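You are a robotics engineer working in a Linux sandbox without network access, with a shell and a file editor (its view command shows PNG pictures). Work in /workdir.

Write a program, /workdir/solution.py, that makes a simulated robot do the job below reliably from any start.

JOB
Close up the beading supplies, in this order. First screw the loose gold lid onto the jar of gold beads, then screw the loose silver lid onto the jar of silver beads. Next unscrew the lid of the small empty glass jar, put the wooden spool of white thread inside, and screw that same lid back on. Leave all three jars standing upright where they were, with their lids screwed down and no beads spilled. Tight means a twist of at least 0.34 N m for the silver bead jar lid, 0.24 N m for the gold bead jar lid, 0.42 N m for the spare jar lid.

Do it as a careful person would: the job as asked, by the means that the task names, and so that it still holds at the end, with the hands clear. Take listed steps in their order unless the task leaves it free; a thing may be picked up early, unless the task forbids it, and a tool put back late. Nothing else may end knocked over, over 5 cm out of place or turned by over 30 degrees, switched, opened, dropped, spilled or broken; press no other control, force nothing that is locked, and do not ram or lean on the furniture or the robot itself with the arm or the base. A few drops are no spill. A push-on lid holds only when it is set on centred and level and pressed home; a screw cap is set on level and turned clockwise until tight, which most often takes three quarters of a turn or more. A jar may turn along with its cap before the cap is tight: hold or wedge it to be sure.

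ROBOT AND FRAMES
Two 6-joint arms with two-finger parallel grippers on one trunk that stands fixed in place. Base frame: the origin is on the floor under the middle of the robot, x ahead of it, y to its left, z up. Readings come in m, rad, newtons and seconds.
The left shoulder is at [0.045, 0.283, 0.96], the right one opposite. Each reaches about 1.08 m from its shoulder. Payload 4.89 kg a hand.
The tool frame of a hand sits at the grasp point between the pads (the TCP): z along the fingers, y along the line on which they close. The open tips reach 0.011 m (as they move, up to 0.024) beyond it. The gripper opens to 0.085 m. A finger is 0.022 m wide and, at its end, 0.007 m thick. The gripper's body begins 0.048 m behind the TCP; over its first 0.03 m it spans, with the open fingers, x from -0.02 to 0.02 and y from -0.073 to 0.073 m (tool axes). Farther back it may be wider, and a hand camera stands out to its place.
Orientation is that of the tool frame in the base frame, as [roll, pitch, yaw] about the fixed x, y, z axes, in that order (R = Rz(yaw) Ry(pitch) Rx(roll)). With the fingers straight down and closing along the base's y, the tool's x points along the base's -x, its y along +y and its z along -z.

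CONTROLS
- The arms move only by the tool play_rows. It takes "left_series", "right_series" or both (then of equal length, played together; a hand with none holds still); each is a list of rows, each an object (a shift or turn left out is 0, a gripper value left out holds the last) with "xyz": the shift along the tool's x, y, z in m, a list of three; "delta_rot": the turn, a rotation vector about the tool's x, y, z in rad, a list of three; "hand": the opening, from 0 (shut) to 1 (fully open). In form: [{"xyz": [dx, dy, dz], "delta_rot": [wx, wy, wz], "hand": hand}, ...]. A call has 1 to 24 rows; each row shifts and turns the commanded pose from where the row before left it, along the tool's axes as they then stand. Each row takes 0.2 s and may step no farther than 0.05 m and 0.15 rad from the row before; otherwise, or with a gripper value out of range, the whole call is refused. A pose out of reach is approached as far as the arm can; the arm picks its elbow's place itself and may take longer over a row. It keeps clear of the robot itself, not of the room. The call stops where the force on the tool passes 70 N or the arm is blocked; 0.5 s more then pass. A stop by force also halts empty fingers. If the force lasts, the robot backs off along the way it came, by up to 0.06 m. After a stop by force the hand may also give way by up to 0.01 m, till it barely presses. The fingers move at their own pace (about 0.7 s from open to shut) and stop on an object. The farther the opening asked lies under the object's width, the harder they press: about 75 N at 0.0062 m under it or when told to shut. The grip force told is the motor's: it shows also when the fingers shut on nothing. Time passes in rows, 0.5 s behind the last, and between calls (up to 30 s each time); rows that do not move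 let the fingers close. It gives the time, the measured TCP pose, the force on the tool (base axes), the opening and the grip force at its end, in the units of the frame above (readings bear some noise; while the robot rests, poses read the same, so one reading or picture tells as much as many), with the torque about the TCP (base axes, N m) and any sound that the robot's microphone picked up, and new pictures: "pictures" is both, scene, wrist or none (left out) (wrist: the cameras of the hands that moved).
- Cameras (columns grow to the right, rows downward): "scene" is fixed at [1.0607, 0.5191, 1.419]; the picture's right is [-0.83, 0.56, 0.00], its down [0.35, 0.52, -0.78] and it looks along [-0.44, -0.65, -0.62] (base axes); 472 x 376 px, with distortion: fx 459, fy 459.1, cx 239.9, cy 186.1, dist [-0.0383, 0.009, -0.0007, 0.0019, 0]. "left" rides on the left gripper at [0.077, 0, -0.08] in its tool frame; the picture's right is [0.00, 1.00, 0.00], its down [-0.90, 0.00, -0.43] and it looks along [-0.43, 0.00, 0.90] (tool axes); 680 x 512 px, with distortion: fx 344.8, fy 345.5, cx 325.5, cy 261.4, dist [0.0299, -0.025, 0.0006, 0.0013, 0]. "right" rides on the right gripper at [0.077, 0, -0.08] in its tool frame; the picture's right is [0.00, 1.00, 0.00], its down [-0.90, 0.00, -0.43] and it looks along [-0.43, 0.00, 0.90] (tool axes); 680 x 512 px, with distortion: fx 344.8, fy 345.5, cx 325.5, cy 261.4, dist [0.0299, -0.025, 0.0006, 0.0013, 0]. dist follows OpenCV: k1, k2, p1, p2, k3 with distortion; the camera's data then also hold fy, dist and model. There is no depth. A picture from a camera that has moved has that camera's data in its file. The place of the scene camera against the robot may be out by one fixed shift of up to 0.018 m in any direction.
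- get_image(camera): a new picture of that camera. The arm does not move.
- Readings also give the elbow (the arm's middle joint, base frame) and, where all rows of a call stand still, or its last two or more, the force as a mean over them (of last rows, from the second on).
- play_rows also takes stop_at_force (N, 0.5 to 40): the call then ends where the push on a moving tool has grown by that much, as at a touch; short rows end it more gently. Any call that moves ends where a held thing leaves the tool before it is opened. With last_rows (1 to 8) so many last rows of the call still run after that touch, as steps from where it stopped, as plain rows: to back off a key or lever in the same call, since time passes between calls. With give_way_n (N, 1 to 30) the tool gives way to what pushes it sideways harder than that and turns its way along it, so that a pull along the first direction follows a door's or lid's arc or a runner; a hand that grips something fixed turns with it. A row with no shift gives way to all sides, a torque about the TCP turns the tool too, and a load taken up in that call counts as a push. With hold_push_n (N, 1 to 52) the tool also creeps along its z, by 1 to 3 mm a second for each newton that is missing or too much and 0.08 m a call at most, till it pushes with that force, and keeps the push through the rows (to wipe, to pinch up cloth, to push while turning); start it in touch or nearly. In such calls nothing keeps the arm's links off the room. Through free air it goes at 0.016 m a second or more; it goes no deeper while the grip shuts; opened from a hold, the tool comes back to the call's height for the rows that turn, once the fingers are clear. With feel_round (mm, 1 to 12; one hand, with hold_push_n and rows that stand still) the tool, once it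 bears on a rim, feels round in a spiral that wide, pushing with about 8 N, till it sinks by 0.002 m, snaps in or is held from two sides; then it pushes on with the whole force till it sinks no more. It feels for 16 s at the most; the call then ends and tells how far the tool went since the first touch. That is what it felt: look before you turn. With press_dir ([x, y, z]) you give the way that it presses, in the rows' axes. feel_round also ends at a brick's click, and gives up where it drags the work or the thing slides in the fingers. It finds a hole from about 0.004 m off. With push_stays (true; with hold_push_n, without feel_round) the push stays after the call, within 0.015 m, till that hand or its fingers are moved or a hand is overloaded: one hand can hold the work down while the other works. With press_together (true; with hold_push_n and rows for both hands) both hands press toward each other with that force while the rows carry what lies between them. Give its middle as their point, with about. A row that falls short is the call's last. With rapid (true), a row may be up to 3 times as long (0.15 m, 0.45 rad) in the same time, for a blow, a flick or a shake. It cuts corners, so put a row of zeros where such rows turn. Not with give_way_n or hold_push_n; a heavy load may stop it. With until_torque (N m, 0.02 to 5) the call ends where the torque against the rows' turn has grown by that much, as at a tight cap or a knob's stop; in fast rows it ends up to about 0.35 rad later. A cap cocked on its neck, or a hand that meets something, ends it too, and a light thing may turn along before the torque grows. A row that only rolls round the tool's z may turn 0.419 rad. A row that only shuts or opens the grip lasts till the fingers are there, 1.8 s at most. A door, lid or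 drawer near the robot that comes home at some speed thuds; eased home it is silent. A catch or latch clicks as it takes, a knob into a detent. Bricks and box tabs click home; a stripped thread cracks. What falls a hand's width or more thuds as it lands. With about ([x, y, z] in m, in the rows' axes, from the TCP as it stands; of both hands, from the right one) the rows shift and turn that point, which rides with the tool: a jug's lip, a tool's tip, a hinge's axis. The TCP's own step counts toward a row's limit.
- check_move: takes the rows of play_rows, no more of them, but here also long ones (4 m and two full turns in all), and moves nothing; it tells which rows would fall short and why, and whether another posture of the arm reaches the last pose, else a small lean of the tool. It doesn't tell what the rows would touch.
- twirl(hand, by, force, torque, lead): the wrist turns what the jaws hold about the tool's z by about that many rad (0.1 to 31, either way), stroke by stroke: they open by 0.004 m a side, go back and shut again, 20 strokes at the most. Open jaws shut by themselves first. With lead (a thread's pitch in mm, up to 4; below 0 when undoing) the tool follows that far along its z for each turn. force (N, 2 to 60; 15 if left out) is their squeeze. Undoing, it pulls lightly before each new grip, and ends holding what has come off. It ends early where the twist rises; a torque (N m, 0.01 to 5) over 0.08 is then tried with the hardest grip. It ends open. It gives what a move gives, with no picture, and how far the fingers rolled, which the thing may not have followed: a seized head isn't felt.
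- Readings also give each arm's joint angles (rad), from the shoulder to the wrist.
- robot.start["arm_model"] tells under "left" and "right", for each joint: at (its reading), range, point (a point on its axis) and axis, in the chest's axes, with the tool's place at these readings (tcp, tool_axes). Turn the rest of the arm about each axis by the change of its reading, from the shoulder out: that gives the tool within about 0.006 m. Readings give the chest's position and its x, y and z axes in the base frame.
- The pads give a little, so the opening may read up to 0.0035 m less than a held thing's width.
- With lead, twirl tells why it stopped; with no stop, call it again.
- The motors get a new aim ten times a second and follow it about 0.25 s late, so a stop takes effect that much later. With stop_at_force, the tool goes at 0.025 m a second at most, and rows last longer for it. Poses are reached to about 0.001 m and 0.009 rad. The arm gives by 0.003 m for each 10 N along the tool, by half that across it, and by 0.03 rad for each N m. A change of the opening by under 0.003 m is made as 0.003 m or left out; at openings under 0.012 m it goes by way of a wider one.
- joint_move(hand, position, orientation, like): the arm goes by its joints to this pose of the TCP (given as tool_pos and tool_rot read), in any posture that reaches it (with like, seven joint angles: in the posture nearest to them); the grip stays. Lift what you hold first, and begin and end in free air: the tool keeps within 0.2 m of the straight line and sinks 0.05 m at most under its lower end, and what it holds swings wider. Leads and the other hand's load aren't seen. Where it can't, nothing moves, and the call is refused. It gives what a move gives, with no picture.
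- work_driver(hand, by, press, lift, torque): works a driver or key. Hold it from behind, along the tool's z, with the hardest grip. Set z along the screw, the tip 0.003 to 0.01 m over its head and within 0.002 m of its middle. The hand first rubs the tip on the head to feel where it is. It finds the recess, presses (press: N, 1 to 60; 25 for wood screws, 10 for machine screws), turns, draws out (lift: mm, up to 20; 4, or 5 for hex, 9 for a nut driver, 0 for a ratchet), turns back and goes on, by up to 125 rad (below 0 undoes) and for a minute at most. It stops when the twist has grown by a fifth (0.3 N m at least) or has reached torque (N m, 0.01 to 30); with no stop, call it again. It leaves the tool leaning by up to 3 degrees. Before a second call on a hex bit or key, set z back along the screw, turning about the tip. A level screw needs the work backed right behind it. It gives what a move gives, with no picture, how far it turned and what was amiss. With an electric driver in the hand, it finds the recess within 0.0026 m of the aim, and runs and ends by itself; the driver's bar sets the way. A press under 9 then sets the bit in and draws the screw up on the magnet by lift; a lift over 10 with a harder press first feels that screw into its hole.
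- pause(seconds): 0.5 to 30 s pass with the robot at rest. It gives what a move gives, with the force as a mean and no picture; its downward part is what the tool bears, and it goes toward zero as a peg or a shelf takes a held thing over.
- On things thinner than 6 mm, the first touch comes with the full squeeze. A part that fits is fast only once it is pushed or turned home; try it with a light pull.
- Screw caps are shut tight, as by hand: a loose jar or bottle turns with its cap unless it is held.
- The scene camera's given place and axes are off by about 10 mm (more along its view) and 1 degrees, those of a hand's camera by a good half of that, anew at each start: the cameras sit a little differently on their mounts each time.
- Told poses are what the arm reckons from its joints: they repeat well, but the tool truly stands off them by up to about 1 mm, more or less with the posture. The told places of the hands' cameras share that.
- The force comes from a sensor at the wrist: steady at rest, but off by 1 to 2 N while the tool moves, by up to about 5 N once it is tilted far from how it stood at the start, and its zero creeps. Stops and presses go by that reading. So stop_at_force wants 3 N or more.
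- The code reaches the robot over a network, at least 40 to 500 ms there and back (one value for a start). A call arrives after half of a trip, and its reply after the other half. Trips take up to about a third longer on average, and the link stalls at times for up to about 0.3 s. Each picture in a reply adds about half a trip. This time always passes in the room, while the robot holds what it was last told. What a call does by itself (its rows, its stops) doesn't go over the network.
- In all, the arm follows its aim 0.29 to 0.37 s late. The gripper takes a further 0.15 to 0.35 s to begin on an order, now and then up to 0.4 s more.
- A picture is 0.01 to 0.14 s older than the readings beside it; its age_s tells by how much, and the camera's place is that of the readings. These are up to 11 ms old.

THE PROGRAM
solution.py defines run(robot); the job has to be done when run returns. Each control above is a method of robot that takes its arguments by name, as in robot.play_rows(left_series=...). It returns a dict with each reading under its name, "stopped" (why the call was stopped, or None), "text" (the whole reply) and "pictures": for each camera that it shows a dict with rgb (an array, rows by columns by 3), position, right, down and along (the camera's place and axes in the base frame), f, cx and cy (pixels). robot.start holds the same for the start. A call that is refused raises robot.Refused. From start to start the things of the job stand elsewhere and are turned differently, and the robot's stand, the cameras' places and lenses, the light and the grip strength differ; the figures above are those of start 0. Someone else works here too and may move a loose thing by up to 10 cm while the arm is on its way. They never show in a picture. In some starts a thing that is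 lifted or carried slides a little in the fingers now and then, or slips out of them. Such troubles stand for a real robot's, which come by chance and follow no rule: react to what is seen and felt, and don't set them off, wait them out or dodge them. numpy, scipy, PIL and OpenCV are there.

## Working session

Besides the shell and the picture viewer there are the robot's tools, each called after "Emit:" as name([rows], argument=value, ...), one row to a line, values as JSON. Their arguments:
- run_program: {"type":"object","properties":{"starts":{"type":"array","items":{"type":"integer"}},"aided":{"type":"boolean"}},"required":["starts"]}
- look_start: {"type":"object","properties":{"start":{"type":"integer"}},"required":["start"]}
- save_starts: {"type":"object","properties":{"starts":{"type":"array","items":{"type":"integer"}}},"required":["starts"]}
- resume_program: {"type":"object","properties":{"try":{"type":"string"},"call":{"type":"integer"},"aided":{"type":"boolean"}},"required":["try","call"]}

Start 0 reads:
time_s: 0.0
left_tool_pos: [0.5883, 0.2284, 1.047]
left_tool_rot: [-3.14, 0.0, 3.141]
left_force: [0.0, 0.0, 0.0]
left_ft_torque: [0.0, 0.0, 0.0]
left_grip_width: 0.0851
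left_finger_force: 0.0
left_joint angles: [0.106, 0.152, 0.0, 1.655, 1.806, 1.569, 0.106]
left_elbow: [0.123, 0.406, 1.3799]
right_tool_pos: [0.5973, -0.2382, 1.0657]
right_tool_rot: [3.141, 0.0, 3.141]
right_force: [0.0, 0.0, 0.0]
right_ft_torque: [0.0, 0.0, 0.0]
right_grip_width: 0.0851
right_finger_force: 0.0
right_joint angles: [0.087, 0.155, 0.0, 1.599, 1.756, 1.571, 0.089]
right_elbow: [0.1249, -0.4072, 1.3799]
chest position: [0.0, -0.0001, 0.9599]
chest axes: [[1.0, -0.0002, 0.0], [0.0002, 1.0, 0.0], [0.0, 0.0, 1.0]]
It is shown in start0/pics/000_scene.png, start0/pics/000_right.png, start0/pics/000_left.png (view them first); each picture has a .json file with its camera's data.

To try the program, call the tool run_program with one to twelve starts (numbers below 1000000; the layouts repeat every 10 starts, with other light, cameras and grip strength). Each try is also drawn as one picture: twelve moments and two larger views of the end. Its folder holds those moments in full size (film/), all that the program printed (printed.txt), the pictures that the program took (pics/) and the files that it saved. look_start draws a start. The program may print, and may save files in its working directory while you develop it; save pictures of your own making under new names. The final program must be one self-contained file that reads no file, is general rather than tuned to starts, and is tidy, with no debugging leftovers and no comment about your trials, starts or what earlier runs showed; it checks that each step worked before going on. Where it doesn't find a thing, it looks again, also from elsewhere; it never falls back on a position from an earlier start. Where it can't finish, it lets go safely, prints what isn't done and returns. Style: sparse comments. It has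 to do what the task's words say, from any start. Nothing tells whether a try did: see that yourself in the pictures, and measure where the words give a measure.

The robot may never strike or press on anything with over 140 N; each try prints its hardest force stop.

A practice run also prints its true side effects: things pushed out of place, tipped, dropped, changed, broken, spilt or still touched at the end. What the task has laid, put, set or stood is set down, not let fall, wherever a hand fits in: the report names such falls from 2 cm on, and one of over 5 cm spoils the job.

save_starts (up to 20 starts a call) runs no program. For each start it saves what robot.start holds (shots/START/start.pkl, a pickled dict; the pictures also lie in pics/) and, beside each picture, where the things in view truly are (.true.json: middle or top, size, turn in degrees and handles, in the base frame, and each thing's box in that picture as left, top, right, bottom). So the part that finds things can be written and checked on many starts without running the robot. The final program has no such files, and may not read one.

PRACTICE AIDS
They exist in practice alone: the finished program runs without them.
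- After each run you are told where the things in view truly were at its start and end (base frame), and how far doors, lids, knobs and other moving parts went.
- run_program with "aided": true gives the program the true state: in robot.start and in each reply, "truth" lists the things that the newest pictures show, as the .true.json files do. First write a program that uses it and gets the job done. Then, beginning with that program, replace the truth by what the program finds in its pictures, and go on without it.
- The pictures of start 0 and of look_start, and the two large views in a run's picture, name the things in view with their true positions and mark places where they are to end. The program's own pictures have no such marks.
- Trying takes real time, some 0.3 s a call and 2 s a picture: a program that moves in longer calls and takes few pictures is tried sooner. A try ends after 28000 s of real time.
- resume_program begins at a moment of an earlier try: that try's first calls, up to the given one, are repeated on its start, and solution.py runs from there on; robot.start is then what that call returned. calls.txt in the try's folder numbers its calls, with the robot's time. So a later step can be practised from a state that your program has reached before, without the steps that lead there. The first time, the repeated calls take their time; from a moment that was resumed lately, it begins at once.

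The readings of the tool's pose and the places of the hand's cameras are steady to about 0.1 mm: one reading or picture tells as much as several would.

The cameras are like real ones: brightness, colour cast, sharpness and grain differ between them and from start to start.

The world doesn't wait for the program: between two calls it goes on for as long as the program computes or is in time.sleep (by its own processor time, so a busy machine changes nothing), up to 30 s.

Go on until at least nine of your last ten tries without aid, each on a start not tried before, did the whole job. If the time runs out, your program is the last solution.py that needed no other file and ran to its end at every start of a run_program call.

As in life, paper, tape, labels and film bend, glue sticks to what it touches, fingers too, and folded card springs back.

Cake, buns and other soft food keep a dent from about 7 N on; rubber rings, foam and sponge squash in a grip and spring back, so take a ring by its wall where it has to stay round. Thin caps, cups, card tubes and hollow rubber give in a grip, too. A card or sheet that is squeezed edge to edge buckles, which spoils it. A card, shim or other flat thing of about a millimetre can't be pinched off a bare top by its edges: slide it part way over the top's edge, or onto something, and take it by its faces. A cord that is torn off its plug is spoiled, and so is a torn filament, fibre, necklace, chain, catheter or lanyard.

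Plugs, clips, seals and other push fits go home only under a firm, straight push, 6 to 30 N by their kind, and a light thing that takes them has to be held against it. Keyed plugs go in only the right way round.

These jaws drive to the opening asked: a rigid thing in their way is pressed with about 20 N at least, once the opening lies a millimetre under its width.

```bash
cd /workdir; ls -laR . | head -50; cat start0/pics/*.json; nproc; python3 -c "import cv2, numpy, scipy; print(cv2.__version__, numpy.__version__, scipy.__version__)"; python3 --version
```

```text
.:
total 16
drwxr-xr-x  4 agent agent 4096 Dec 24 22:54 .
drwxr-xr-x 22 root  root  4096 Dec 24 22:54 ..
drwxr-xr-x  2 agent agent 4096 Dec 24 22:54 pics
drwxr-xr-x  3 agent agent 4096 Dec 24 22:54 start0

./pics:
total 8
drwxr-xr-x 2 agent agent 4096 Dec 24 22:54 .
drwxr-xr-x 4 agent agent 4096 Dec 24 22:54 ..

./start0:
total 12
drwxr-xr-x 3 agent agent 4096 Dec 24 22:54 .
drwxr-xr-x 4 agent agent 4096 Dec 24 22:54 ..
drwxr-xr-x 2 agent agent 4096 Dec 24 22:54 pics

./start0/pics:
total 1140
drwxr-xr-x 2 agent agent   4096 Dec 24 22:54 .
drwxr-xr-x 3 agent agent   4096 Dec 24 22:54 ..
-rw-r--r-- 1 agent agent    272 Jan  1  1970 000_left.json
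-rw-r--r-- 1 agent agent 420847 Jan  1  1970 000_left.png
-rw-r--r-- 1 agent agent    272 Jan  1  1970 000_right.json
-rw-r--r-- 1 agent agent 455967 Jan  1  1970 000_right.png
-rw-r--r-- 1 agent agent    275 Jan  1  1970 000_scene.json
-rw-r--r-- 1 agent agent 264528 Jan  1  1970 000_scene.png
{"position": [0.511, 0.2295, 1.1264], "right": [0.0002, 1.0, -0.0012], "down": [0.9031, 0.0003, 0.4296], "along": [0.4296, -0.0013, -0.9031], "f": 344.8, "cx": 325.5, "cy": 261.4, "fy": 345.5, "dist": [0.0299, -0.025, 0.0006, 0.0013, 0], "model": "radial", "age_s": 0.039}{"position": [0.5205, -0.2373, 1.1458], "right": [0.0002, 1.0, -0.0001], "down": [0.9033, -0.0002, 0.429], "along": [0.429, -0.0001, -0.9033], "f": 344.8, "cx": 325.5, "cy": 261.4, "fy": 345.5, "dist": [0.0299, -0.025, 0.0006, 0.0013, 0], "model": "radial", "age_s": 0.04}{"position": [1.0607, 0.5191, 1.419], "right": [-0.8266, 0.5627, 0.0], "down": [0.3515, 0.5164, -0.7809], "along": [-0.4394, -0.6455, -0.6247], "f": 459.0, "cx": 239.9, "cy": 186.1, "fy": 459.1, "dist": [-0.0383, 0.009, -0.0007, 0.0019, 0], "model": "radial", "age_s": 0.031}2
4.12.0 2.3.5 1.16.1
Python 3.13.15
```

View /workdir/start0/pics/000_scene.png

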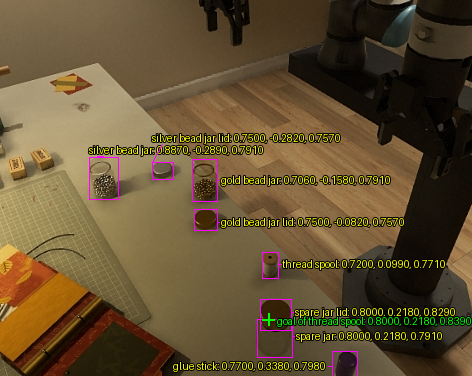

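View /workdir/start0/pics/000_right.png

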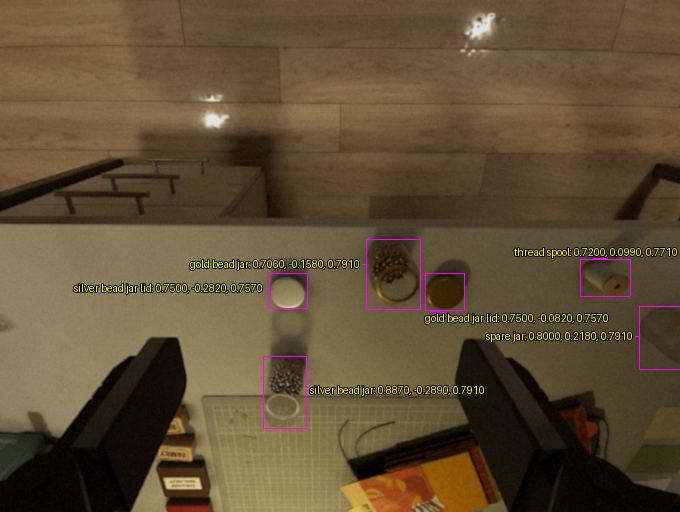

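View /workdir/start0/pics/000_left.png

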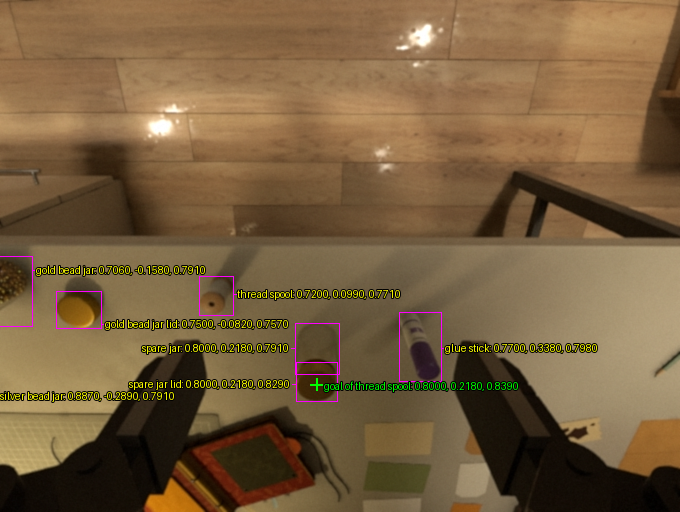

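Emit:
save_starts(starts=[0,1,2,3,4,5,6,7,8,9,10,11,12,13,14,15,16,17,18,19])

```text
shots/0: start.pkl, pics/000_scene.true.json, pics/000_right.true.json, pics/000_left.true.json
shots/1: start.pkl, pics/000_scene.true.json, pics/000_right.true.json, pics/000_left.true.json
shots/2: start.pkl, pics/000_scene.true.json, pics/000_right.true.json, pics/000_left.true.json
shots/3: start.pkl, pics/000_scene.true.json, pics/000_right.true.json, pics/000_left.true.json
shots/4: start.pkl, pics/000_scene.true.json, pics/000_right.true.json, pics/000_left.true.json
shots/5: start.pkl, pics/000_scene.true.json, pics/000_right.true.json, pics/000_left.true.json
shots/6: start.pkl, pics/000_scene.true.json, pics/000_right.true.json, pics/000_left.true.json
shots/7: start.pkl, pics/000_scene.true.json, pics/000_right.true.json, pics/000_left.true.json
shots/8: start.pkl, pics/000_scene.true.json, pics/000_right.true.json, pics/000_left.true.json
shots/9: start.pkl, pics/000_scene.true.json, pics/000_right.true.json, pics/000_left.true.json
shots/10: start.pkl, pics/000_scene.true.json, pics/000_right.true.json, pics/000_left.true.json
shots/11: start.pkl, pics/000_scene.true.json, pics/000_right.true.json, pics/000_left.true.json
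shots/12: start.pkl, pics/000_scene.true.json, pics/000_right.true.json, pics/000_left.true.json
shots/13: start.pkl, pics/000_scene.true.json, pics/000_right.true.json, pics/000_left.true.json
shots/14: start.pkl, pics/000_scene.true.json, pics/000_right.true.json, pics/000_left.true.json
shots/15: start.pkl, pics/000_scene.true.json, pics/000_right.true.json, pics/000_left.true.json
shots/16: start.pkl, pics/000_scene.true.json, pics/000_right.true.json, pics/000_left.true.json
shots/17: start.pkl, pics/000_scene.true.json, pics/000_right.true.json, pics/000_left.true.json
shots/18: start.pkl, pics/000_scene.true.json, pics/000_right.true.json, pics/000_left.true.json
shots/19: start.pkl, pics/000_scene.true.json, pics/000_right.true.json, pics/000_left.true.json
```

```bash
cd /workdir; ls -R shots/0; cat shots/0/pics/*.true.json; python3 -c "
import pickle
d=pickle.load(open('shots/0/start.pkl','rb'))
for k,v in d.items():
    if k=='pictures':
        for c,p in v.items():
            print(c,{kk:(vv if kk!='rgb' else vv.shape) for kk,vv in p.items()})
    else: print(repr(k),repr(v))
"
```

```text
shots/0:
pics
start.pkl

shots/0/pics:
000_left.json
000_left.png
000_left.true.json
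000_right.json
000_right.png
000_right.true.json
000_scene.json
000_scene.png
000_scene.true.json
{"time_s": 0.0, "things": [{"name": "gold bead jar", "centre": [0.706, -0.158, 0.791], "size": [0.054, 0.054, 0.083], "yaw": 86.0, "tilt": 0, "foot_top_z": [0.75, 0.833], "box": [-35, 256, 32, 326]}, {"name": "silver bead jar", "centre": [0.887, -0.289, 0.791], "size": [0.054, 0.054, 0.083], "yaw": -68.0, "tilt": 0, "foot_top_z": [0.75, 0.833], "box": [-34, 372, -12, 416]}, {"name": "spare jar", "centre": [0.8, 0.218, 0.791], "size": [0.054, 0.054, 0.083], "yaw": -90.0, "tilt": 0, "foot_top_z": [0.75, 0.833], "box": [295, 323, 339, 374]}, {"name": "thread spool", "centre": [0.72, 0.099, 0.771], "size": [0.028, 0.028, 0.043], "yaw": 18.0, "tilt": 0, "foot_top_z": [0.75, 0.793], "box": [199, 276, 233, 315]}, {"name": "spare jar lid", "centre": [0.8, 0.218, 0.829], "size": [0.046, 0.046, 0.015], "yaw": -90.0, "tilt": 0, "foot_top_z": [0.821, 0.836], "box": [296, 362, 337, 401]}, {"name": "glue stick", "centre": [0.77, 0.338, 0.798], "size": [0.025, 0.024, 0.097], "yaw": -90.0, "tilt": 0, "foot_top_z": [0.75, 0.847], "box": [399, 312, 441, 381]}, {"name": "silver bead jar lid", "centre": [0.75, -0.282, 0.757], "size": [0.046, 0.046, 0.015], "yaw": -90.0, "tilt": 0, "foot_top_z": [0.75, 0.765]}, {"name": "gold bead jar lid", "centre": [0.75, -0.082, 0.757], "size": [0.046, 0.046, 0.015], "yaw": -90.0, "tilt": 0, "foot_top_z": [0.75, 0.765], "box": [56, 291, 101, 328]}]}{"time_s": 0.0, "things": [{"name": "gold bead jar", "centre": [0.706, -0.158, 0.791], "size": [0.054, 0.054, 0.083], "yaw": 86.0, "tilt": 0, "foot_top_z": [0.75, 0.833], "box": [366, 239, 420, 309]}, {"name": "silver bead jar", "centre": [0.887, -0.289, 0.791], "size": [0.054, 0.054, 0.083], "yaw": -68.0, "tilt":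 0, "foot_top_z": [0.75, 0.833], "box": [263, 356, 306, 428]}, {"name": "spare jar", "centre": [0.8, 0.218, 0.791], "size": [0.054, 0.054, 0.083], "yaw": -90.0, "tilt": 0, "foot_top_z": [0.75, 0.833], "box": [639, 306, 689, 369]}, {"name": "thread spool", "centre": [0.72, 0.099, 0.771], "size": [0.028, 0.028, 0.043], "yaw": 18.0, "tilt": 0, "foot_top_z": [0.75, 0.793], "box": [580, 259, 630, 296]}, {"name": "spare jar lid", "centre": [0.8, 0.218, 0.829], "size": [0.046, 0.046, 0.015], "yaw": -90.0, "tilt": 0, "foot_top_z": [0.821, 0.836]}, {"name": "glue stick", "centre": [0.77, 0.338, 0.798], "size": [0.025, 0.024, 0.097], "yaw": -90.0, "tilt": 0, "foot_top_z": [0.75, 0.847]}, {"name": "silver bead jar lid", "centre": [0.75, -0.282, 0.757], "size": [0.046, 0.046, 0.015], "yaw": -90.0, "tilt": 0, "foot_top_z": [0.75, 0.765], "box": [269, 273, 307, 308]}, {"name": "gold bead jar lid", "centre": [0.75, -0.082, 0.757], "size": [0.046, 0.046, 0.015], "yaw": -90.0, "tilt": 0, "foot_top_z": [0.75, 0.765], "box": [425, 273, 464, 310]}]}{"time_s": 0.0, "things": [{"name": "gold bead jar", "centre": [0.706, -0.158, 0.791], "size": [0.054, 0.054, 0.083], "yaw": 86.0, "tilt": 0, "foot_top_z": [0.75, 0.833], "box": [192, 159, 217, 201]}, {"name": "silver bead jar", "centre": [0.887, -0.289, 0.791], "size": [0.054, 0.054, 0.083], "yaw": -68.0, "tilt": 0, "foot_top_z": [0.75, 0.833], "box": [89, 157, 118, 199]}, {"name": "spare jar", "centre": [0.8, 0.218, 0.791], "size": [0.054, 0.054, 0.083], "yaw": -90.0, "tilt": 0, "foot_top_z": [0.75, 0.833], "box": [257, 319, 292, 357]}, {"name": "thread spool", "centre": [0.72, 0.099, 0.771], "size": [0.028, 0.028, 0.043], "yaw": 18.0, "tilt": 0, "foot_top_z": [0.75, 0.793], "box": [262, 252, 278, 278]}, {"name": "spare jar lid", "centre": [0.8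, 0.218, 0.829], "size": [0.046, 0.046, 0.015], "yaw": -90.0, "tilt": 0, "foot_top_z": [0.821, 0.836], "box": [260, 299, 291, 330]}, {"name": "glue stick", "centre": [0.77, 0.338, 0.798], "size": [0.025, 0.024, 0.097], "yaw": -90.0, "tilt": 0, "foot_top_z": [0.75, 0.847], "box": [332, 351, 357, 381]}, {"name": "silver bead jar lid", "centre": [0.75, -0.282, 0.757], "size": [0.046, 0.046, 0.015], "yaw": -90.0, "tilt": 0, "foot_top_z": [0.75, 0.765], "box": [152, 162, 173, 179]}, {"name": "gold bead jar lid", "centre": [0.75, -0.082, 0.757], "size": [0.046, 0.046, 0.015], "yaw": -90.0, "tilt": 0, "foot_top_z": [0.75, 0.765], "box": [194, 209, 217, 230]}]}'stopped' None
'text' 'time_s: 0.0\nleft_tool_pos: [0.5883, 0.2284, 1.047]\nleft_tool_rot: [-3.14, 0.0, 3.141]\nleft_force: [0.0, 0.0, 0.0]\nleft_ft_torque: [0.0, 0.0, 0.0]\nleft_grip_width: 0.0851\nleft_finger_force: 0.0\nleft_joint angles: [0.106, 0.152, 0.0, 1.655, 1.806, 1.569, 0.106]\nleft_elbow: [0.123, 0.406, 1.3799]\nright_tool_pos: [0.5973, -0.2382, 1.0657]\nright_tool_rot: [3.141, 0.0, 3.141]\nright_force: [0.0, 0.0, 0.0]\nright_ft_torque: [0.0, 0.0, 0.0]\nright_grip_width: 0.0851\nright_finger_force: 0.0\nright_joint angles: [0.087, 0.155, 0.0, 1.599, 1.756, 1.571, 0.089]\nright_elbow: [0.1249, -0.4072, 1.3799]\nchest position: [0.0, -0.0001, 0.9599]\nchest axes: [[1.0, -0.0002, 0.0], [0.0002, 1.0, 0.0], [0.0, 0.0, 1.0]]'
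'time_s' 0.0
'left_tool_pos' [0.5883, 0.2284, 1.047]
'left_tool_rot' [-3.14, 0.0, 3.141]
'left_force' [0.0, 0.0, 0.0]
'left_ft_torque' [0.0, 0.0, 0.0]
'left_grip_width' 0.0851
'left_finger_force' 0.0
'left_joint angles' [0.106, 0.152, 0.0, 1.655, 1.806, 1.569, 0.106]
'left_elbow' [0.123, 0.406, 1.3799]
'right_tool_pos' [0.5973, -0.2382, 1.0657]
'right_tool_rot' [3.141, 0.0, 3.141]
'right_force' [0.0, 0.0, 0.0]
'right_ft_torque' [0.0, 0.0, 0.0]
'right_grip_width' 0.0851
'right_finger_force' 0.0
'right_joint angles' [0.087, 0.155, 0.0, 1.599, 1.756, 1.571, 0.089]
'right_elbow' [0.1249, -0.4072, 1.3799]
'chest position' [0.0, -0.0001, 0.9599]
'chest axes' [[1.0, -0.0002, 0.0], [0.0002, 1.0, 0.0], [0.0, 0.0, 1.0]]
scene {'position': array([1.0607, 0.5191, 1.419 ]), 'right': array([-0.8266,  0.5627,  0.    ]), 'down': array([ 0.3515,  0.5164, -0.7809]), 'along': array([-0.4394, -0.6455, -0.6247]), 'f': 459.0, 'cx': 239.9, 'cy': 186.1, 'fy': 459.1, 'dist': array([-0.0383,  0.009 , -0.0007,  0.0019,  0.    ]), 'model': 'radial', 'age_s': 0.031, 'rgb': (376, 472, 3)}
right {'position': array([ 0.5205, -0.2373,  1.1458]), 'right': array([ 2.e-04,  1.e+00, -1.e-04]), 'down': array([ 9.033e-01, -2.000e-04,  4.290e-01]), 'along': array([ 4.290e-01, -1.000e-04, -9.033e-01]), 'f': 344.8, 'cx': 325.5, 'cy': 261.4, 'fy': 345.5, 'dist': array([ 0.0299, -0.025 ,  0.0006,  0.0013,  0.    ]), 'model': 'radial', 'age_s': 0.04, 'rgb': (512, 680, 3)}
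left {'position': array([0.511 , 0.2295, 1.1264]), 'right': array([ 2.0e-04,  1.0e+00, -1.2e-03]), 'down': array([9.031e-01, 3.000e-04, 4.296e-01]), 'along': array([ 0.4296, -0.0013, -0.9031]), 'f': 344.8, 'cx': 325.5, 'cy': 261.4, 'fy': 345.5, 'dist': array([ 0.0299, -0.025 ,  0.0006,  0.0013,  0.    ]), 'model': 'radial', 'age_s': 0.039, 'rgb': (512, 680, 3)}
'arm_model' {'left': {'at': [0.10612, 0.15149, 0.0, 1.65422, 1.80624, 1.56957, 0.10612], 'range': [[-2.96706, 2.96706], [-1.65806, 1.95477], [0.0, 0.0], [0.03491, 2.86234], [-1.15192, 4.76475], [-2.96706, 2.96706], [-3.05433, 3.05433]], 'point': [[0.06, 0.42, 0.0], [0.0454, 0.2828, 0.0], [0.0454, 0.2828, 0.0], [0.123, 0.4062, 0.4201], [0.5021, 0.3658, 0.3289], [0.4887, 0.2396, 0.3289], [0.5881, 0.2288, 0.229]], 'axis': [[0.0, 0.0, -1.0], [0.106, 0.9944, 0.0], [0.0, 0.0, 0.0], [0.106, 0.9944, 0.0], [-0.106, -0.9944, 0.0], [0.9944, -0.106, 0.0006], [-0.0005, 0.0013, 1.0]], 'slides': [False, False, False, False, False, False, False], 'tcp': [0.5882, 0.2287, 0.087], 'tool_axes': [[-1.0, 0.0, -0.0005], [0.0, 1.0, -0.0013], [0.0005, -0.0013, -1.0]]}, 'right': {'at': [0.08796, 0.15586, 0.0, 1.59959, 1.7551, 1.5708, 0.08831], 'range': [[-2.96706, 2.96706], [-1.65806, 1.95477], [0.0, 0.0], [0.03491, 2.86234], [-1.15192, 4.76475], [-2.96706, 2.96706], [-3.05433, 3.05433]], 'point': [[0.06, -0.42, 0.0], [0.0479, -0.2825, 0.0], [0.0479, -0.2825, 0.0], [0.1251, -0.4072, 0.4198], [0.509, -0.3733, 0.3479], [0.4978, -0.2468, 0.3479], [0.5974, -0.238, 0.2478]], 'axis': [[0.0, 0.0, 1.0], [-0.0879, 0.9961, 0.0], [0.0, 0.0, 0.0], [-0.0879, 0.9961, 0.0], [0.0879, -0.9961, 0.0], [-0.9961, -0.0879, 0.0003], [-0.0003, 0.0, -1.0]], 'slides': [False, False, False, False, False, False, False], 'tcp': [0.5973, -0.238, 0.1058], 'tool_axes': [[-1.0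, 0.0002, 0.0003], [0.0002, 1.0, 0.0], [-0.0003, 0.0, -1.0]]}}
```

```bash
cd /workdir; cat > tools_list.py <<'E'
import json,pickle,sys
for s in range(20):
    th={}
    for c in ['scene','left','right']:
        for t in json.load(open(f'shots/{s}/pics/000_{c}.true.json'))['things']:
            th[t['name']]=t
    d=pickle.load(open(f'shots/{s}/start.pkl','rb'))
    print('--',s,d['left_tool_pos'],d['right_tool_pos'],d['chest position'],d['pictures']['scene']['position'],d['pictures']['scene']['rgb'].shape,d['pictures']['left']['rgb'].shape,d['pictures']['left']['f'])
    for n in sorted(th):
        t=th[n]; print('   ',n,t['centre'],t['size'],t['yaw'],t['tilt'],t['foot_top_z'])
E
python3 tools_list.py
python3 -c "
from PIL import Image
for c in ['scene','left','right']:
    ims=[Image.open(f'shots/{s}/pics/000_{c}.png') for s in range(10)]
    w,h=ims[0].size
    print([i.size for i in ims])
    if c=='scene':
        M=Image.new('RGB',(w*4,h*3))
        for i,im in enumerate(ims): M.paste(im,((i%4)*w,(i//4)*h))
    else:
        M=Image.new('RGB',(w*3,h*4))
        for i,im in enumerate(ims): M.paste(im,((i%3)*w,(i//3)*h))
    M.save(f'm_{c}.png')
"
```

```text
-- 0 [0.5883, 0.2284, 1.047] [0.5973, -0.2382, 1.0657] [0.0, -0.0001, 0.9599] [1.0607 0.5191 1.419 ] (376, 472, 3) (512, 680, 3) 344.8
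    glue stick [0.77, 0.338, 0.798] [0.025, 0.024, 0.097] -90.0 0 [0.75, 0.847]
    gold bead jar [0.706, -0.158, 0.791] [0.054, 0.054, 0.083] 86.0 0 [0.75, 0.833]
    gold bead jar lid [0.75, -0.082, 0.757] [0.046, 0.046, 0.015] -90.0 0 [0.75, 0.765]
    silver bead jar [0.887, -0.289, 0.791] [0.054, 0.054, 0.083] -68.0 0 [0.75, 0.833]
    silver bead jar lid [0.75, -0.282, 0.757] [0.046, 0.046, 0.015] -90.0 0 [0.75, 0.765]
    spare jar [0.8, 0.218, 0.791] [0.054, 0.054, 0.083] -90.0 0 [0.75, 0.833]
    spare jar lid [0.8, 0.218, 0.829] [0.046, 0.046, 0.015] -90.0 0 [0.821, 0.836]
    thread spool [0.72, 0.099, 0.771] [0.028, 0.028, 0.043] 18.0 0 [0.75, 0.793]
-- 1 [0.5442, 0.2543, 1.0615] [0.6427, -0.2831, 1.0596] [-0.0, -0.0002, 0.9599] [1.3809 0.6021 1.557 ] (376, 472, 3) (512, 680, 3) 344.8
    glue stick [0.77, 0.323, 0.798] [0.025, 0.024, 0.097] -90.0 0 [0.75, 0.847]
    gold bead jar [0.858, 0.019, 0.791] [0.054, 0.054, 0.083] 137.0 0 [0.75, 0.833]
    gold bead jar lid [0.75, -0.097, 0.757] [0.046, 0.046, 0.015] -90.0 0 [0.75, 0.765]
    silver bead jar [0.776, -0.171, 0.791] [0.054, 0.054, 0.083] -156.0 0 [0.75, 0.833]
    silver bead jar lid [0.75, -0.297, 0.757] [0.046, 0.046, 0.015] -90.0 0 [0.75, 0.765]
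    spare jar [0.8, 0.203, 0.791] [0.054, 0.054, 0.083] -90.0 0 [0.75, 0.833]
    spare jar lid [0.8, 0.203, 0.829] [0.046, 0.046, 0.015] -90.0 0 [0.821, 0.836]
    thread spool [0.723, -0.021, 0.771] [0.028, 0.028, 0.043] 102.0 0 [0.75, 0.793]
-- 2 [0.536, 0.1637, 1.084] [0.4858, -0.279, 1.1354] [0.0001, -0.0, 0.96] [1.023  0.3742 1.423 ] (376, 472, 3) (512, 680, 3) 344.8
    glue stick [0.77, 0.203, 0.798] [0.025, 0.024, 0.097] -90.0 0 [0.75, 0.847]
    gold bead jar [0.701, -0.047, 0.791] [0.054, 0.054, 0.083] 55.0 0 [0.75, 0.833]
    silver bead jar [0.702, -0.493, 0.791] [0.054, 0.054, 0.083] 173.0 0 [0.75, 0.833]
    spare jar [0.8, 0.083, 0.791] [0.054, 0.054, 0.083] -90.0 0 [0.75, 0.833]
    spare jar lid [0.8, 0.083, 0.829] [0.046, 0.046, 0.015] -90.0 0 [0.821, 0.836]
    thread spool [0.856, -0.048, 0.771] [0.028, 0.028, 0.043] -75.0 0 [0.75, 0.793]
-- 3 [0.5788, 0.4275, 1.117] [0.5884, -0.1228, 1.0867] [0.0, -0.0, 0.9599] [1.1372 0.0346 1.6097] (376, 472, 3) (512, 680, 3) 344.8
    glue stick [0.77, 0.409, 0.798] [0.025, 0.024, 0.097] -90.0 0 [0.75, 0.847]
    gold bead jar [0.828, -0.037, 0.791] [0.054, 0.054, 0.083] 16.0 0 [0.75, 0.833]
    gold bead jar lid [0.75, -0.011, 0.757] [0.046, 0.046, 0.015] -90.0 0 [0.75, 0.765]
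    silver bead jar [0.749, 0.09, 0.791] [0.054, 0.054, 0.083] 50.0 0 [0.75, 0.833]
    silver bead jar lid [0.75, -0.211, 0.757] [0.046, 0.046, 0.015] -90.0 0 [0.75, 0.765]
    spare jar [0.8, 0.289, 0.791] [0.054, 0.054, 0.083] -90.0 0 [0.75, 0.833]
    spare jar lid [0.8, 0.289, 0.829] [0.046, 0.046, 0.015] -90.0 0 [0.821, 0.836]
    thread spool [0.854, 0.38, 0.771] [0.028, 0.028, 0.043] 39.0 0 [0.75, 0.793]
-- 4 [0.5206, 0.2077, 1.1316] [0.5802, -0.2159, 1.1474] [0.0001, -0.0001, 0.96] [0.8376 0.5096 1.5595] (376, 472, 3) (512, 680, 3) 344.8
    glue stick [0.77, 0.328, 0.798] [0.025, 0.024, 0.097] -90.0 0 [0.75, 0.847]
    gold bead jar [0.859, 0.104, 0.791] [0.054, 0.054, 0.083] -5.0 0 [0.75, 0.833]
    gold bead jar lid [0.75, -0.092, 0.757] [0.046, 0.046, 0.015] -90.0 0 [0.75, 0.765]
    silver bead jar [0.845, -0.114, 0.791] [0.054, 0.054, 0.083] 12.0 0 [0.75, 0.833]
    silver bead jar lid [0.75, -0.292, 0.757] [0.046, 0.046, 0.015] -90.0 0 [0.75, 0.765]
    spare jar [0.8, 0.208, 0.791] [0.054, 0.054, 0.083] -90.0 0 [0.75, 0.833]
    spare jar lid [0.8, 0.208, 0.829] [0.046, 0.046, 0.015] -90.0 0 [0.821, 0.836]
    thread spool [0.897, 0.265, 0.771] [0.028, 0.028, 0.043] -28.0 0 [0.75, 0.793]
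-- 5 [0.6154, 0.3354, 1.0539] [0.5094, -0.235, 1.1507] [0.0002, 0.0001, 0.96] [ 0.778  -0.6585  1.5418] (376, 472, 3) (512, 680, 3) 344.8
    glue stick [0.77, 0.403, 0.798] [0.025, 0.024, 0.097] -90.0 0 [0.75, 0.847]
    gold bead jar [0.734, 0.088, 0.791] [0.054, 0.054, 0.083] 44.0 0 [0.75, 0.833]
    silver bead jar [0.793, -0.358, 0.791] [0.054, 0.054, 0.083] 147.0 0 [0.75, 0.833]
    spare jar [0.8, 0.283, 0.791] [0.054, 0.054, 0.083] -90.0 0 [0.75, 0.833]
    spare jar lid [0.8, 0.283, 0.829] [0.046, 0.046, 0.015] -90.0 0 [0.821, 0.836]
    thread spool [0.859, 0.361, 0.771] [0.028, 0.028, 0.043] 89.0 0 [0.75, 0.793]
-- 6 [0.4722, 0.044, 1.1015] [0.5875, -0.3785, 1.1106] [-0.0, -0.0001, 0.9601] [ 1.05   -0.6891  1.4644] (376, 472, 3) (512, 680, 3) 344.8
    glue stick [0.77, 0.138, 0.798] [0.025, 0.024, 0.097] -90.0 0 [0.75, 0.847]
    gold bead jar [0.891, -0.199, 0.791] [0.054, 0.054, 0.083] 161.0 0 [0.75, 0.833]
    gold bead jar lid [0.75, -0.282, 0.757] [0.046, 0.046, 0.015] -90.0 0 [0.75, 0.765]
    silver bead jar [0.857, -0.4, 0.791] [0.054, 0.054, 0.083] -14.0 0 [0.75, 0.833]
    silver bead jar lid [0.75, -0.482, 0.757] [0.046, 0.046, 0.015] -90.0 0 [0.75, 0.765]
    spare jar [0.8, 0.018, 0.791] [0.054, 0.054, 0.083] -90.0 0 [0.75, 0.833]
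    spare jar lid [0.8, 0.018, 0.829] [0.046, 0.046, 0.015] -90.0 0 [0.821, 0.836]
    thread spool [0.747, -0.095, 0.771] [0.028, 0.028, 0.043] 125.0 0 [0.75, 0.793]
-- 7 [0.5533, 0.3001, 1.0899] [0.5454, -0.1277, 1.1166] [-0.0, -0.0001, 0.96] [1.2584 0.2096 1.3338] (376, 472, 3) (512, 680, 3) 344.8
    glue stick [0.689, 0.37, 0.798] [0.025, 0.024, 0.097] -90.0 0 [0.75, 0.847]
    gold bead jar [0.837, -0.115, 0.791] [0.054, 0.054, 0.083] 42.0 0 [0.75, 0.833]
    gold bead jar lid [0.669, -0.05, 0.757] [0.046, 0.046, 0.015] -90.0 0 [0.75, 0.765]
    silver bead jar [0.714, 0.076, 0.791] [0.054, 0.054, 0.083] -165.0 0 [0.75, 0.833]
    silver bead jar lid [0.669, -0.25, 0.757] [0.046, 0.046, 0.015] -90.0 0 [0.75, 0.765]
    spare jar [0.719, 0.25, 0.791] [0.054, 0.054, 0.083] -90.0 0 [0.75, 0.833]
    spare jar lid [0.719, 0.25, 0.829] [0.046, 0.046, 0.015] -90.0 0 [0.821, 0.836]
    thread spool [0.781, 0.22, 0.771] [0.028, 0.028, 0.043] -120.0 0 [0.75, 0.793]
-- 8 [0.5971, 0.3522, 1.1306] [0.5314, -0.1752, 1.1393] [0.0001, 0.0001, 0.9599] [ 1.126  -0.3932  1.523 ] (376, 472, 3) (512, 680, 3) 344.8
    glue stick [0.77, 0.303, 0.798] [0.025, 0.024, 0.097] -90.0 0 [0.75, 0.847]
    gold bead jar [0.883, -0.01, 0.791] [0.054, 0.054, 0.083] 131.0 0 [0.75, 0.833]
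    gold bead jar lid [0.75, -0.117, 0.757] [0.046, 0.046, 0.015] -90.0 0 [0.75, 0.765]
    silver bead jar [0.774, -0.02, 0.791] [0.054, 0.054, 0.083] 162.0 0 [0.75, 0.833]
    spare jar [0.8, 0.183, 0.791] [0.054, 0.054, 0.083] -90.0 0 [0.75, 0.833]
    spare jar lid [0.8, 0.183, 0.829] [0.046, 0.046, 0.015] -90.0 0 [0.821, 0.836]
    thread spool [0.696, 0.274, 0.771] [0.028, 0.028, 0.043] -154.0 0 [0.75, 0.793]
-- 9 [0.6074, 0.2908, 1.1175] [0.5089, -0.2349, 1.1498] [-0.0001, 0.0001, 0.9601] [0.8871 0.5257 1.5363] (376, 472, 3) (512, 680, 3) 344.8
    glue stick [0.72, 0.426, 0.798] [0.025, 0.024, 0.097] -90.0 0 [0.75, 0.847]
    gold bead jar [0.672, -0.086, 0.791] [0.054, 0.054, 0.083] -32.0 0 [0.75, 0.833]
    silver bead jar [0.833, -0.122, 0.791] [0.054, 0.054, 0.083] -20.0 0 [0.75, 0.833]
    silver bead jar lid [0.7, -0.194, 0.757] [0.046, 0.046, 0.015] -90.0 0 [0.75, 0.765]
    spare jar [0.75, 0.306, 0.791] [0.054, 0.054, 0.083] -90.0 0 [0.75, 0.833]
    spare jar lid [0.75, 0.306, 0.829] [0.046, 0.046, 0.015] -90.0 0 [0.821, 0.836]
    thread spool [0.682, 0.102, 0.771] [0.028, 0.028, 0.043] 138.0 0 [0.75, 0.793]
-- 10 [0.5401, 0.148, 1.1499] [0.6652, -0.3084, 1.0708] [0.0, 0.0, 0.96] [ 1.1527 -0.2527  1.5951] (376, 472, 3) (512, 680, 3) 344.8
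    gold bead jar [0.706, -0.158, 0.791] [0.054, 0.054, 0.083] 86.0 0 [0.75, 0.833]
    gold bead jar lid [0.75, -0.082, 0.757] [0.046, 0.046, 0.015] -90.0 0 [0.75, 0.765]
    silver bead jar [0.887, -0.289, 0.791] [0.054, 0.054, 0.083] -68.0 0 [0.75, 0.833]
    silver bead jar lid [0.75, -0.282, 0.757] [0.046, 0.046, 0.015] -90.0 0 [0.75, 0.765]
    spare jar [0.8, 0.218, 0.791] [0.054, 0.054, 0.083] -90.0 0 [0.75, 0.833]
    spare jar lid [0.8, 0.218, 0.829] [0.046, 0.046, 0.015] -90.0 0 [0.821, 0.836]
    thread spool [0.72, 0.099, 0.771] [0.028, 0.028, 0.043] 18.0 0 [0.75, 0.793]
-- 11 [0.5349, 0.1673, 1.0541] [0.5133, -0.2251, 1.0771] [0.0, -0.0003, 0.9601] [ 1.0378 -0.3364  1.5522] (376, 472, 3) (512, 680, 3) 344.8
    glue stick [0.77, 0.323, 0.798] [0.025, 0.024, 0.097] -90.0 0 [0.75, 0.847]
    gold bead jar [0.858, 0.019, 0.791] [0.054, 0.054, 0.083] 137.0 0 [0.75, 0.833]
    gold bead jar lid [0.75, -0.097, 0.757] [0.046, 0.046, 0.015] -90.0 0 [0.75, 0.765]
    silver bead jar [0.776, -0.171, 0.791] [0.054, 0.054, 0.083] -156.0 0 [0.75, 0.833]
    silver bead jar lid [0.75, -0.297, 0.757] [0.046, 0.046, 0.015] -90.0 0 [0.75, 0.765]
    spare jar [0.8, 0.203, 0.791] [0.054, 0.054, 0.083] -90.0 0 [0.75, 0.833]
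    spare jar lid [0.8, 0.203, 0.829] [0.046, 0.046, 0.015] -90.0 0 [0.821, 0.836]
    thread spool [0.723, -0.021, 0.771] [0.028, 0.028, 0.043] 102.0 0 [0.75, 0.793]
-- 12 [0.4683, 0.0778, 1.1442] [0.5309, -0.3633, 1.0844] [0.0001, 0.0, 0.9601] [ 1.4616 -0.7189  1.607 ] (376, 472, 3) (512, 680, 3) 344.8
    gold bead jar [0.701, -0.047, 0.791] [0.054, 0.054, 0.083] 55.0 0 [0.75, 0.833]
    gold bead jar lid [0.75, -0.217, 0.757] [0.046, 0.046, 0.015] -90.0 0 [0.75, 0.765]
    silver bead jar [0.702, -0.493, 0.791] [0.054, 0.054, 0.083] 173.0 0 [0.75, 0.833]
    silver bead jar lid [0.75, -0.417, 0.757] [0.046, 0.046, 0.015] -90.0 0 [0.75, 0.765]
    spare jar [0.8, 0.083, 0.791] [0.054, 0.054, 0.083] -90.0 0 [0.75, 0.833]
    thread spool [0.856, -0.048, 0.771] [0.028, 0.028, 0.043] -75.0 0 [0.75, 0.793]
-- 13 [0.5406, 0.29, 1.1386] [0.525, -0.1962, 1.146] [-0.0003, -0.0, 0.96] [0.8374 0.7599 1.382 ] (376, 472, 3) (512, 680, 3) 344.8
    glue stick [0.77, 0.409, 0.798] [0.025, 0.024, 0.097] -90.0 0 [0.75, 0.847]
    gold bead jar [0.828, -0.037, 0.791] [0.054, 0.054, 0.083] 16.0 0 [0.75, 0.833]
    silver bead jar [0.749, 0.09, 0.791] [0.054, 0.054, 0.083] 50.0 0 [0.75, 0.833]
    silver bead jar lid [0.75, -0.211, 0.757] [0.046, 0.046, 0.015] -90.0 0 [0.75, 0.765]
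    spare jar [0.8, 0.289, 0.791] [0.054, 0.054, 0.083] -90.0 0 [0.75, 0.833]
    spare jar lid [0.8, 0.289, 0.829] [0.046, 0.046, 0.015] -90.0 0 [0.821, 0.836]
    thread spool [0.854, 0.38, 0.771] [0.028, 0.028, 0.043] 39.0 0 [0.75, 0.793]
-- 14 [0.6057, 0.2301, 1.0817] [0.5269, -0.191, 1.113] [0.0001, -0.0001, 0.96] [ 0.8574 -0.5352  1.5391] (376, 472, 3) (512, 680, 3) 344.8
    glue stick [0.77, 0.328, 0.798] [0.025, 0.024, 0.097] -90.0 0 [0.75, 0.847]
    gold bead jar [0.859, 0.104, 0.791] [0.054, 0.054, 0.083] -5.0 0 [0.75, 0.833]
    gold bead jar lid [0.75, -0.092, 0.757] [0.046, 0.046, 0.015] -90.0 0 [0.75, 0.765]
    silver bead jar [0.845, -0.114, 0.791] [0.054, 0.054, 0.083] 12.0 0 [0.75, 0.833]
    silver bead jar lid [0.75, -0.292, 0.757] [0.046, 0.046, 0.015] -90.0 0 [0.75, 0.765]
    spare jar [0.8, 0.208, 0.791] [0.054, 0.054, 0.083] -90.0 0 [0.75, 0.833]
    spare jar lid [0.8, 0.208, 0.829] [0.046, 0.046, 0.015] -90.0 0 [0.821, 0.836]
    thread spool [0.897, 0.265, 0.771] [0.028, 0.028, 0.043] -28.0 0 [0.75, 0.793]
-- 15 [0.6325, 0.3244, 1.0731] [0.6265, -0.2977, 1.0641] [0.0, 0.0001, 0.96] [ 1.0304 -0.6675  1.4196] (376, 472, 3) (512, 680, 3) 344.8
    glue stick [0.77, 0.403, 0.798] [0.025, 0.024, 0.097] -90.0 0 [0.75, 0.847]
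    gold bead jar [0.734, 0.088, 0.791] [0.054, 0.054, 0.083] 44.0 0 [0.75, 0.833]
    gold bead jar lid [0.75, -0.017, 0.757] [0.046, 0.046, 0.015] -90.0 0 [0.75, 0.765]
    silver bead jar [0.793, -0.358, 0.791] [0.054, 0.054, 0.083] 147.0 0 [0.75, 0.833]
    silver bead jar lid [0.75, -0.217, 0.757] [0.046, 0.046, 0.015] -90.0 0 [0.75, 0.765]
    spare jar [0.8, 0.283, 0.791] [0.054, 0.054, 0.083] -90.0 0 [0.75, 0.833]
    spare jar lid [0.8, 0.283, 0.829] [0.046, 0.046, 0.015] -90.0 0 [0.821, 0.836]
    thread spool [0.859, 0.361, 0.771] [0.028, 0.028, 0.043] 89.0 0 [0.75, 0.793]
-- 16 [0.5565, 0.0692, 1.0475] [0.5897, -0.4496, 1.0585] [-0.0001, 0.0001, 0.9602] [ 1.1103 -0.5752  1.5144] (376, 472, 3) (512, 680, 3) 344.8
    glue stick [0.77, 0.138, 0.798] [0.025, 0.024, 0.097] -90.0 0 [0.75, 0.847]
    gold bead jar [0.891, -0.199, 0.791] [0.054, 0.054, 0.083] 161.0 0 [0.75, 0.833]
    gold bead jar lid [0.75, -0.282, 0.757] [0.046, 0.046, 0.015] -90.0 0 [0.75, 0.765]
    silver bead jar [0.857, -0.4, 0.791] [0.054, 0.054, 0.083] -14.0 0 [0.75, 0.833]
    silver bead jar lid [0.75, -0.482, 0.757] [0.046, 0.046, 0.015] -90.0 0 [0.75, 0.765]
    spare jar [0.8, 0.018, 0.791] [0.054, 0.054, 0.083] -90.0 0 [0.75, 0.833]
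    spare jar lid [0.8, 0.018, 0.829] [0.046, 0.046, 0.015] -90.0 0 [0.821, 0.836]
    thread spool [0.747, -0.095, 0.771] [0.028, 0.028, 0.043] 125.0 0 [0.75, 0.793]
-- 17 [0.5166, 0.2176, 1.1316] [0.5195, -0.2111, 1.1397] [0.0001, -0.0, 0.96] [ 1.1625 -0.2112  1.4379] (376, 472, 3) (512, 680, 3) 344.8
    glue stick [0.689, 0.37, 0.798] [0.025, 0.024, 0.097] -90.0 0 [0.75, 0.847]
    gold bead jar [0.837, -0.115, 0.791] [0.054, 0.054, 0.083] 42.0 0 [0.75, 0.833]
    gold bead jar lid [0.669, -0.05, 0.757] [0.046, 0.046, 0.015] -90.0 0 [0.75, 0.765]
    silver bead jar [0.714, 0.076, 0.791] [0.054, 0.054, 0.083] -165.0 0 [0.75, 0.833]
    silver bead jar lid [0.669, -0.25, 0.757] [0.046, 0.046, 0.015] -90.0 0 [0.75, 0.765]
    spare jar [0.719, 0.25, 0.791] [0.054, 0.054, 0.083] -90.0 0 [0.75, 0.833]
    spare jar lid [0.719, 0.25, 0.829] [0.046, 0.046, 0.015] -90.0 0 [0.821, 0.836]
    thread spool [0.781, 0.22, 0.771] [0.028, 0.028, 0.043] -120.0 0 [0.75, 0.793]
-- 18 [0.5212, 0.2061, 1.1096] [0.5685, -0.1813, 1.126] [0.0001, -0.0001, 0.96] [0.8569 0.5179 1.5068] (376, 472, 3) (512, 680, 3) 344.8
    glue stick [0.77, 0.303, 0.798] [0.025, 0.024, 0.097] -90.0 0 [0.75, 0.847]
    gold bead jar [0.883, -0.01, 0.791] [0.054, 0.054, 0.083] 131.0 0 [0.75, 0.833]
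    gold bead jar lid [0.75, -0.117, 0.757] [0.046, 0.046, 0.015] -90.0 0 [0.75, 0.765]
    silver bead jar [0.774, -0.02, 0.791] [0.054, 0.054, 0.083] 162.0 0 [0.75, 0.833]
    silver bead jar lid [0.75, -0.317, 0.757] [0.046, 0.046, 0.015] -90.0 0 [0.75, 0.765]
    spare jar [0.8, 0.183, 0.791] [0.054, 0.054, 0.083] -90.0 0 [0.75, 0.833]
    spare jar lid [0.8, 0.183, 0.829] [0.046, 0.046, 0.015] -90.0 0 [0.821, 0.836]
    thread spool [0.696, 0.274, 0.771] [0.028, 0.028, 0.043] -154.0 0 [0.75, 0.793]
-- 19 [0.5496, 0.2814, 1.135] [0.5339, -0.1701, 1.1436] [0.0001, 0.0002, 0.96] [ 1.1572 -0.2605  1.4246] (376, 472, 3) (512, 680, 3) 344.8
    glue stick [0.72, 0.426, 0.798] [0.025, 0.024, 0.097] -90.0 0 [0.75, 0.847]
    gold bead jar [0.672, -0.086, 0.791] [0.054, 0.054, 0.083] -32.0 0 [0.75, 0.833]
    silver bead jar [0.833, -0.122, 0.791] [0.054, 0.054, 0.083] -20.0 0 [0.75, 0.833]
    silver bead jar lid [0.7, -0.194, 0.757] [0.046, 0.046, 0.015] -90.0 0 [0.75, 0.765]
    spare jar [0.75, 0.306, 0.791] [0.054, 0.054, 0.083] -90.0 0 [0.75, 0.833]
    spare jar lid [0.75, 0.306, 0.829] [0.046, 0.046, 0.015] -90.0 0 [0.821, 0.836]
    thread spool [0.682, 0.102, 0.771] [0.028, 0.028, 0.043] 138.0 0 [0.75, 0.793]
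[(472, 376), (472, 376), (472, 376), (472, 376), (472, 376), (472, 376), (472, 376), (472, 376), (472, 376), (472, 376)]
[(680, 512), (680, 512), (680, 512), (680, 512), (680, 512), (680, 512), (680, 512), (680, 512), (680, 512), (680, 512)]
[(680, 512), (680, 512), (680, 512), (680, 512), (680, 512), (680, 512), (680, 512), (680, 512), (680, 512), (680, 512)]
```

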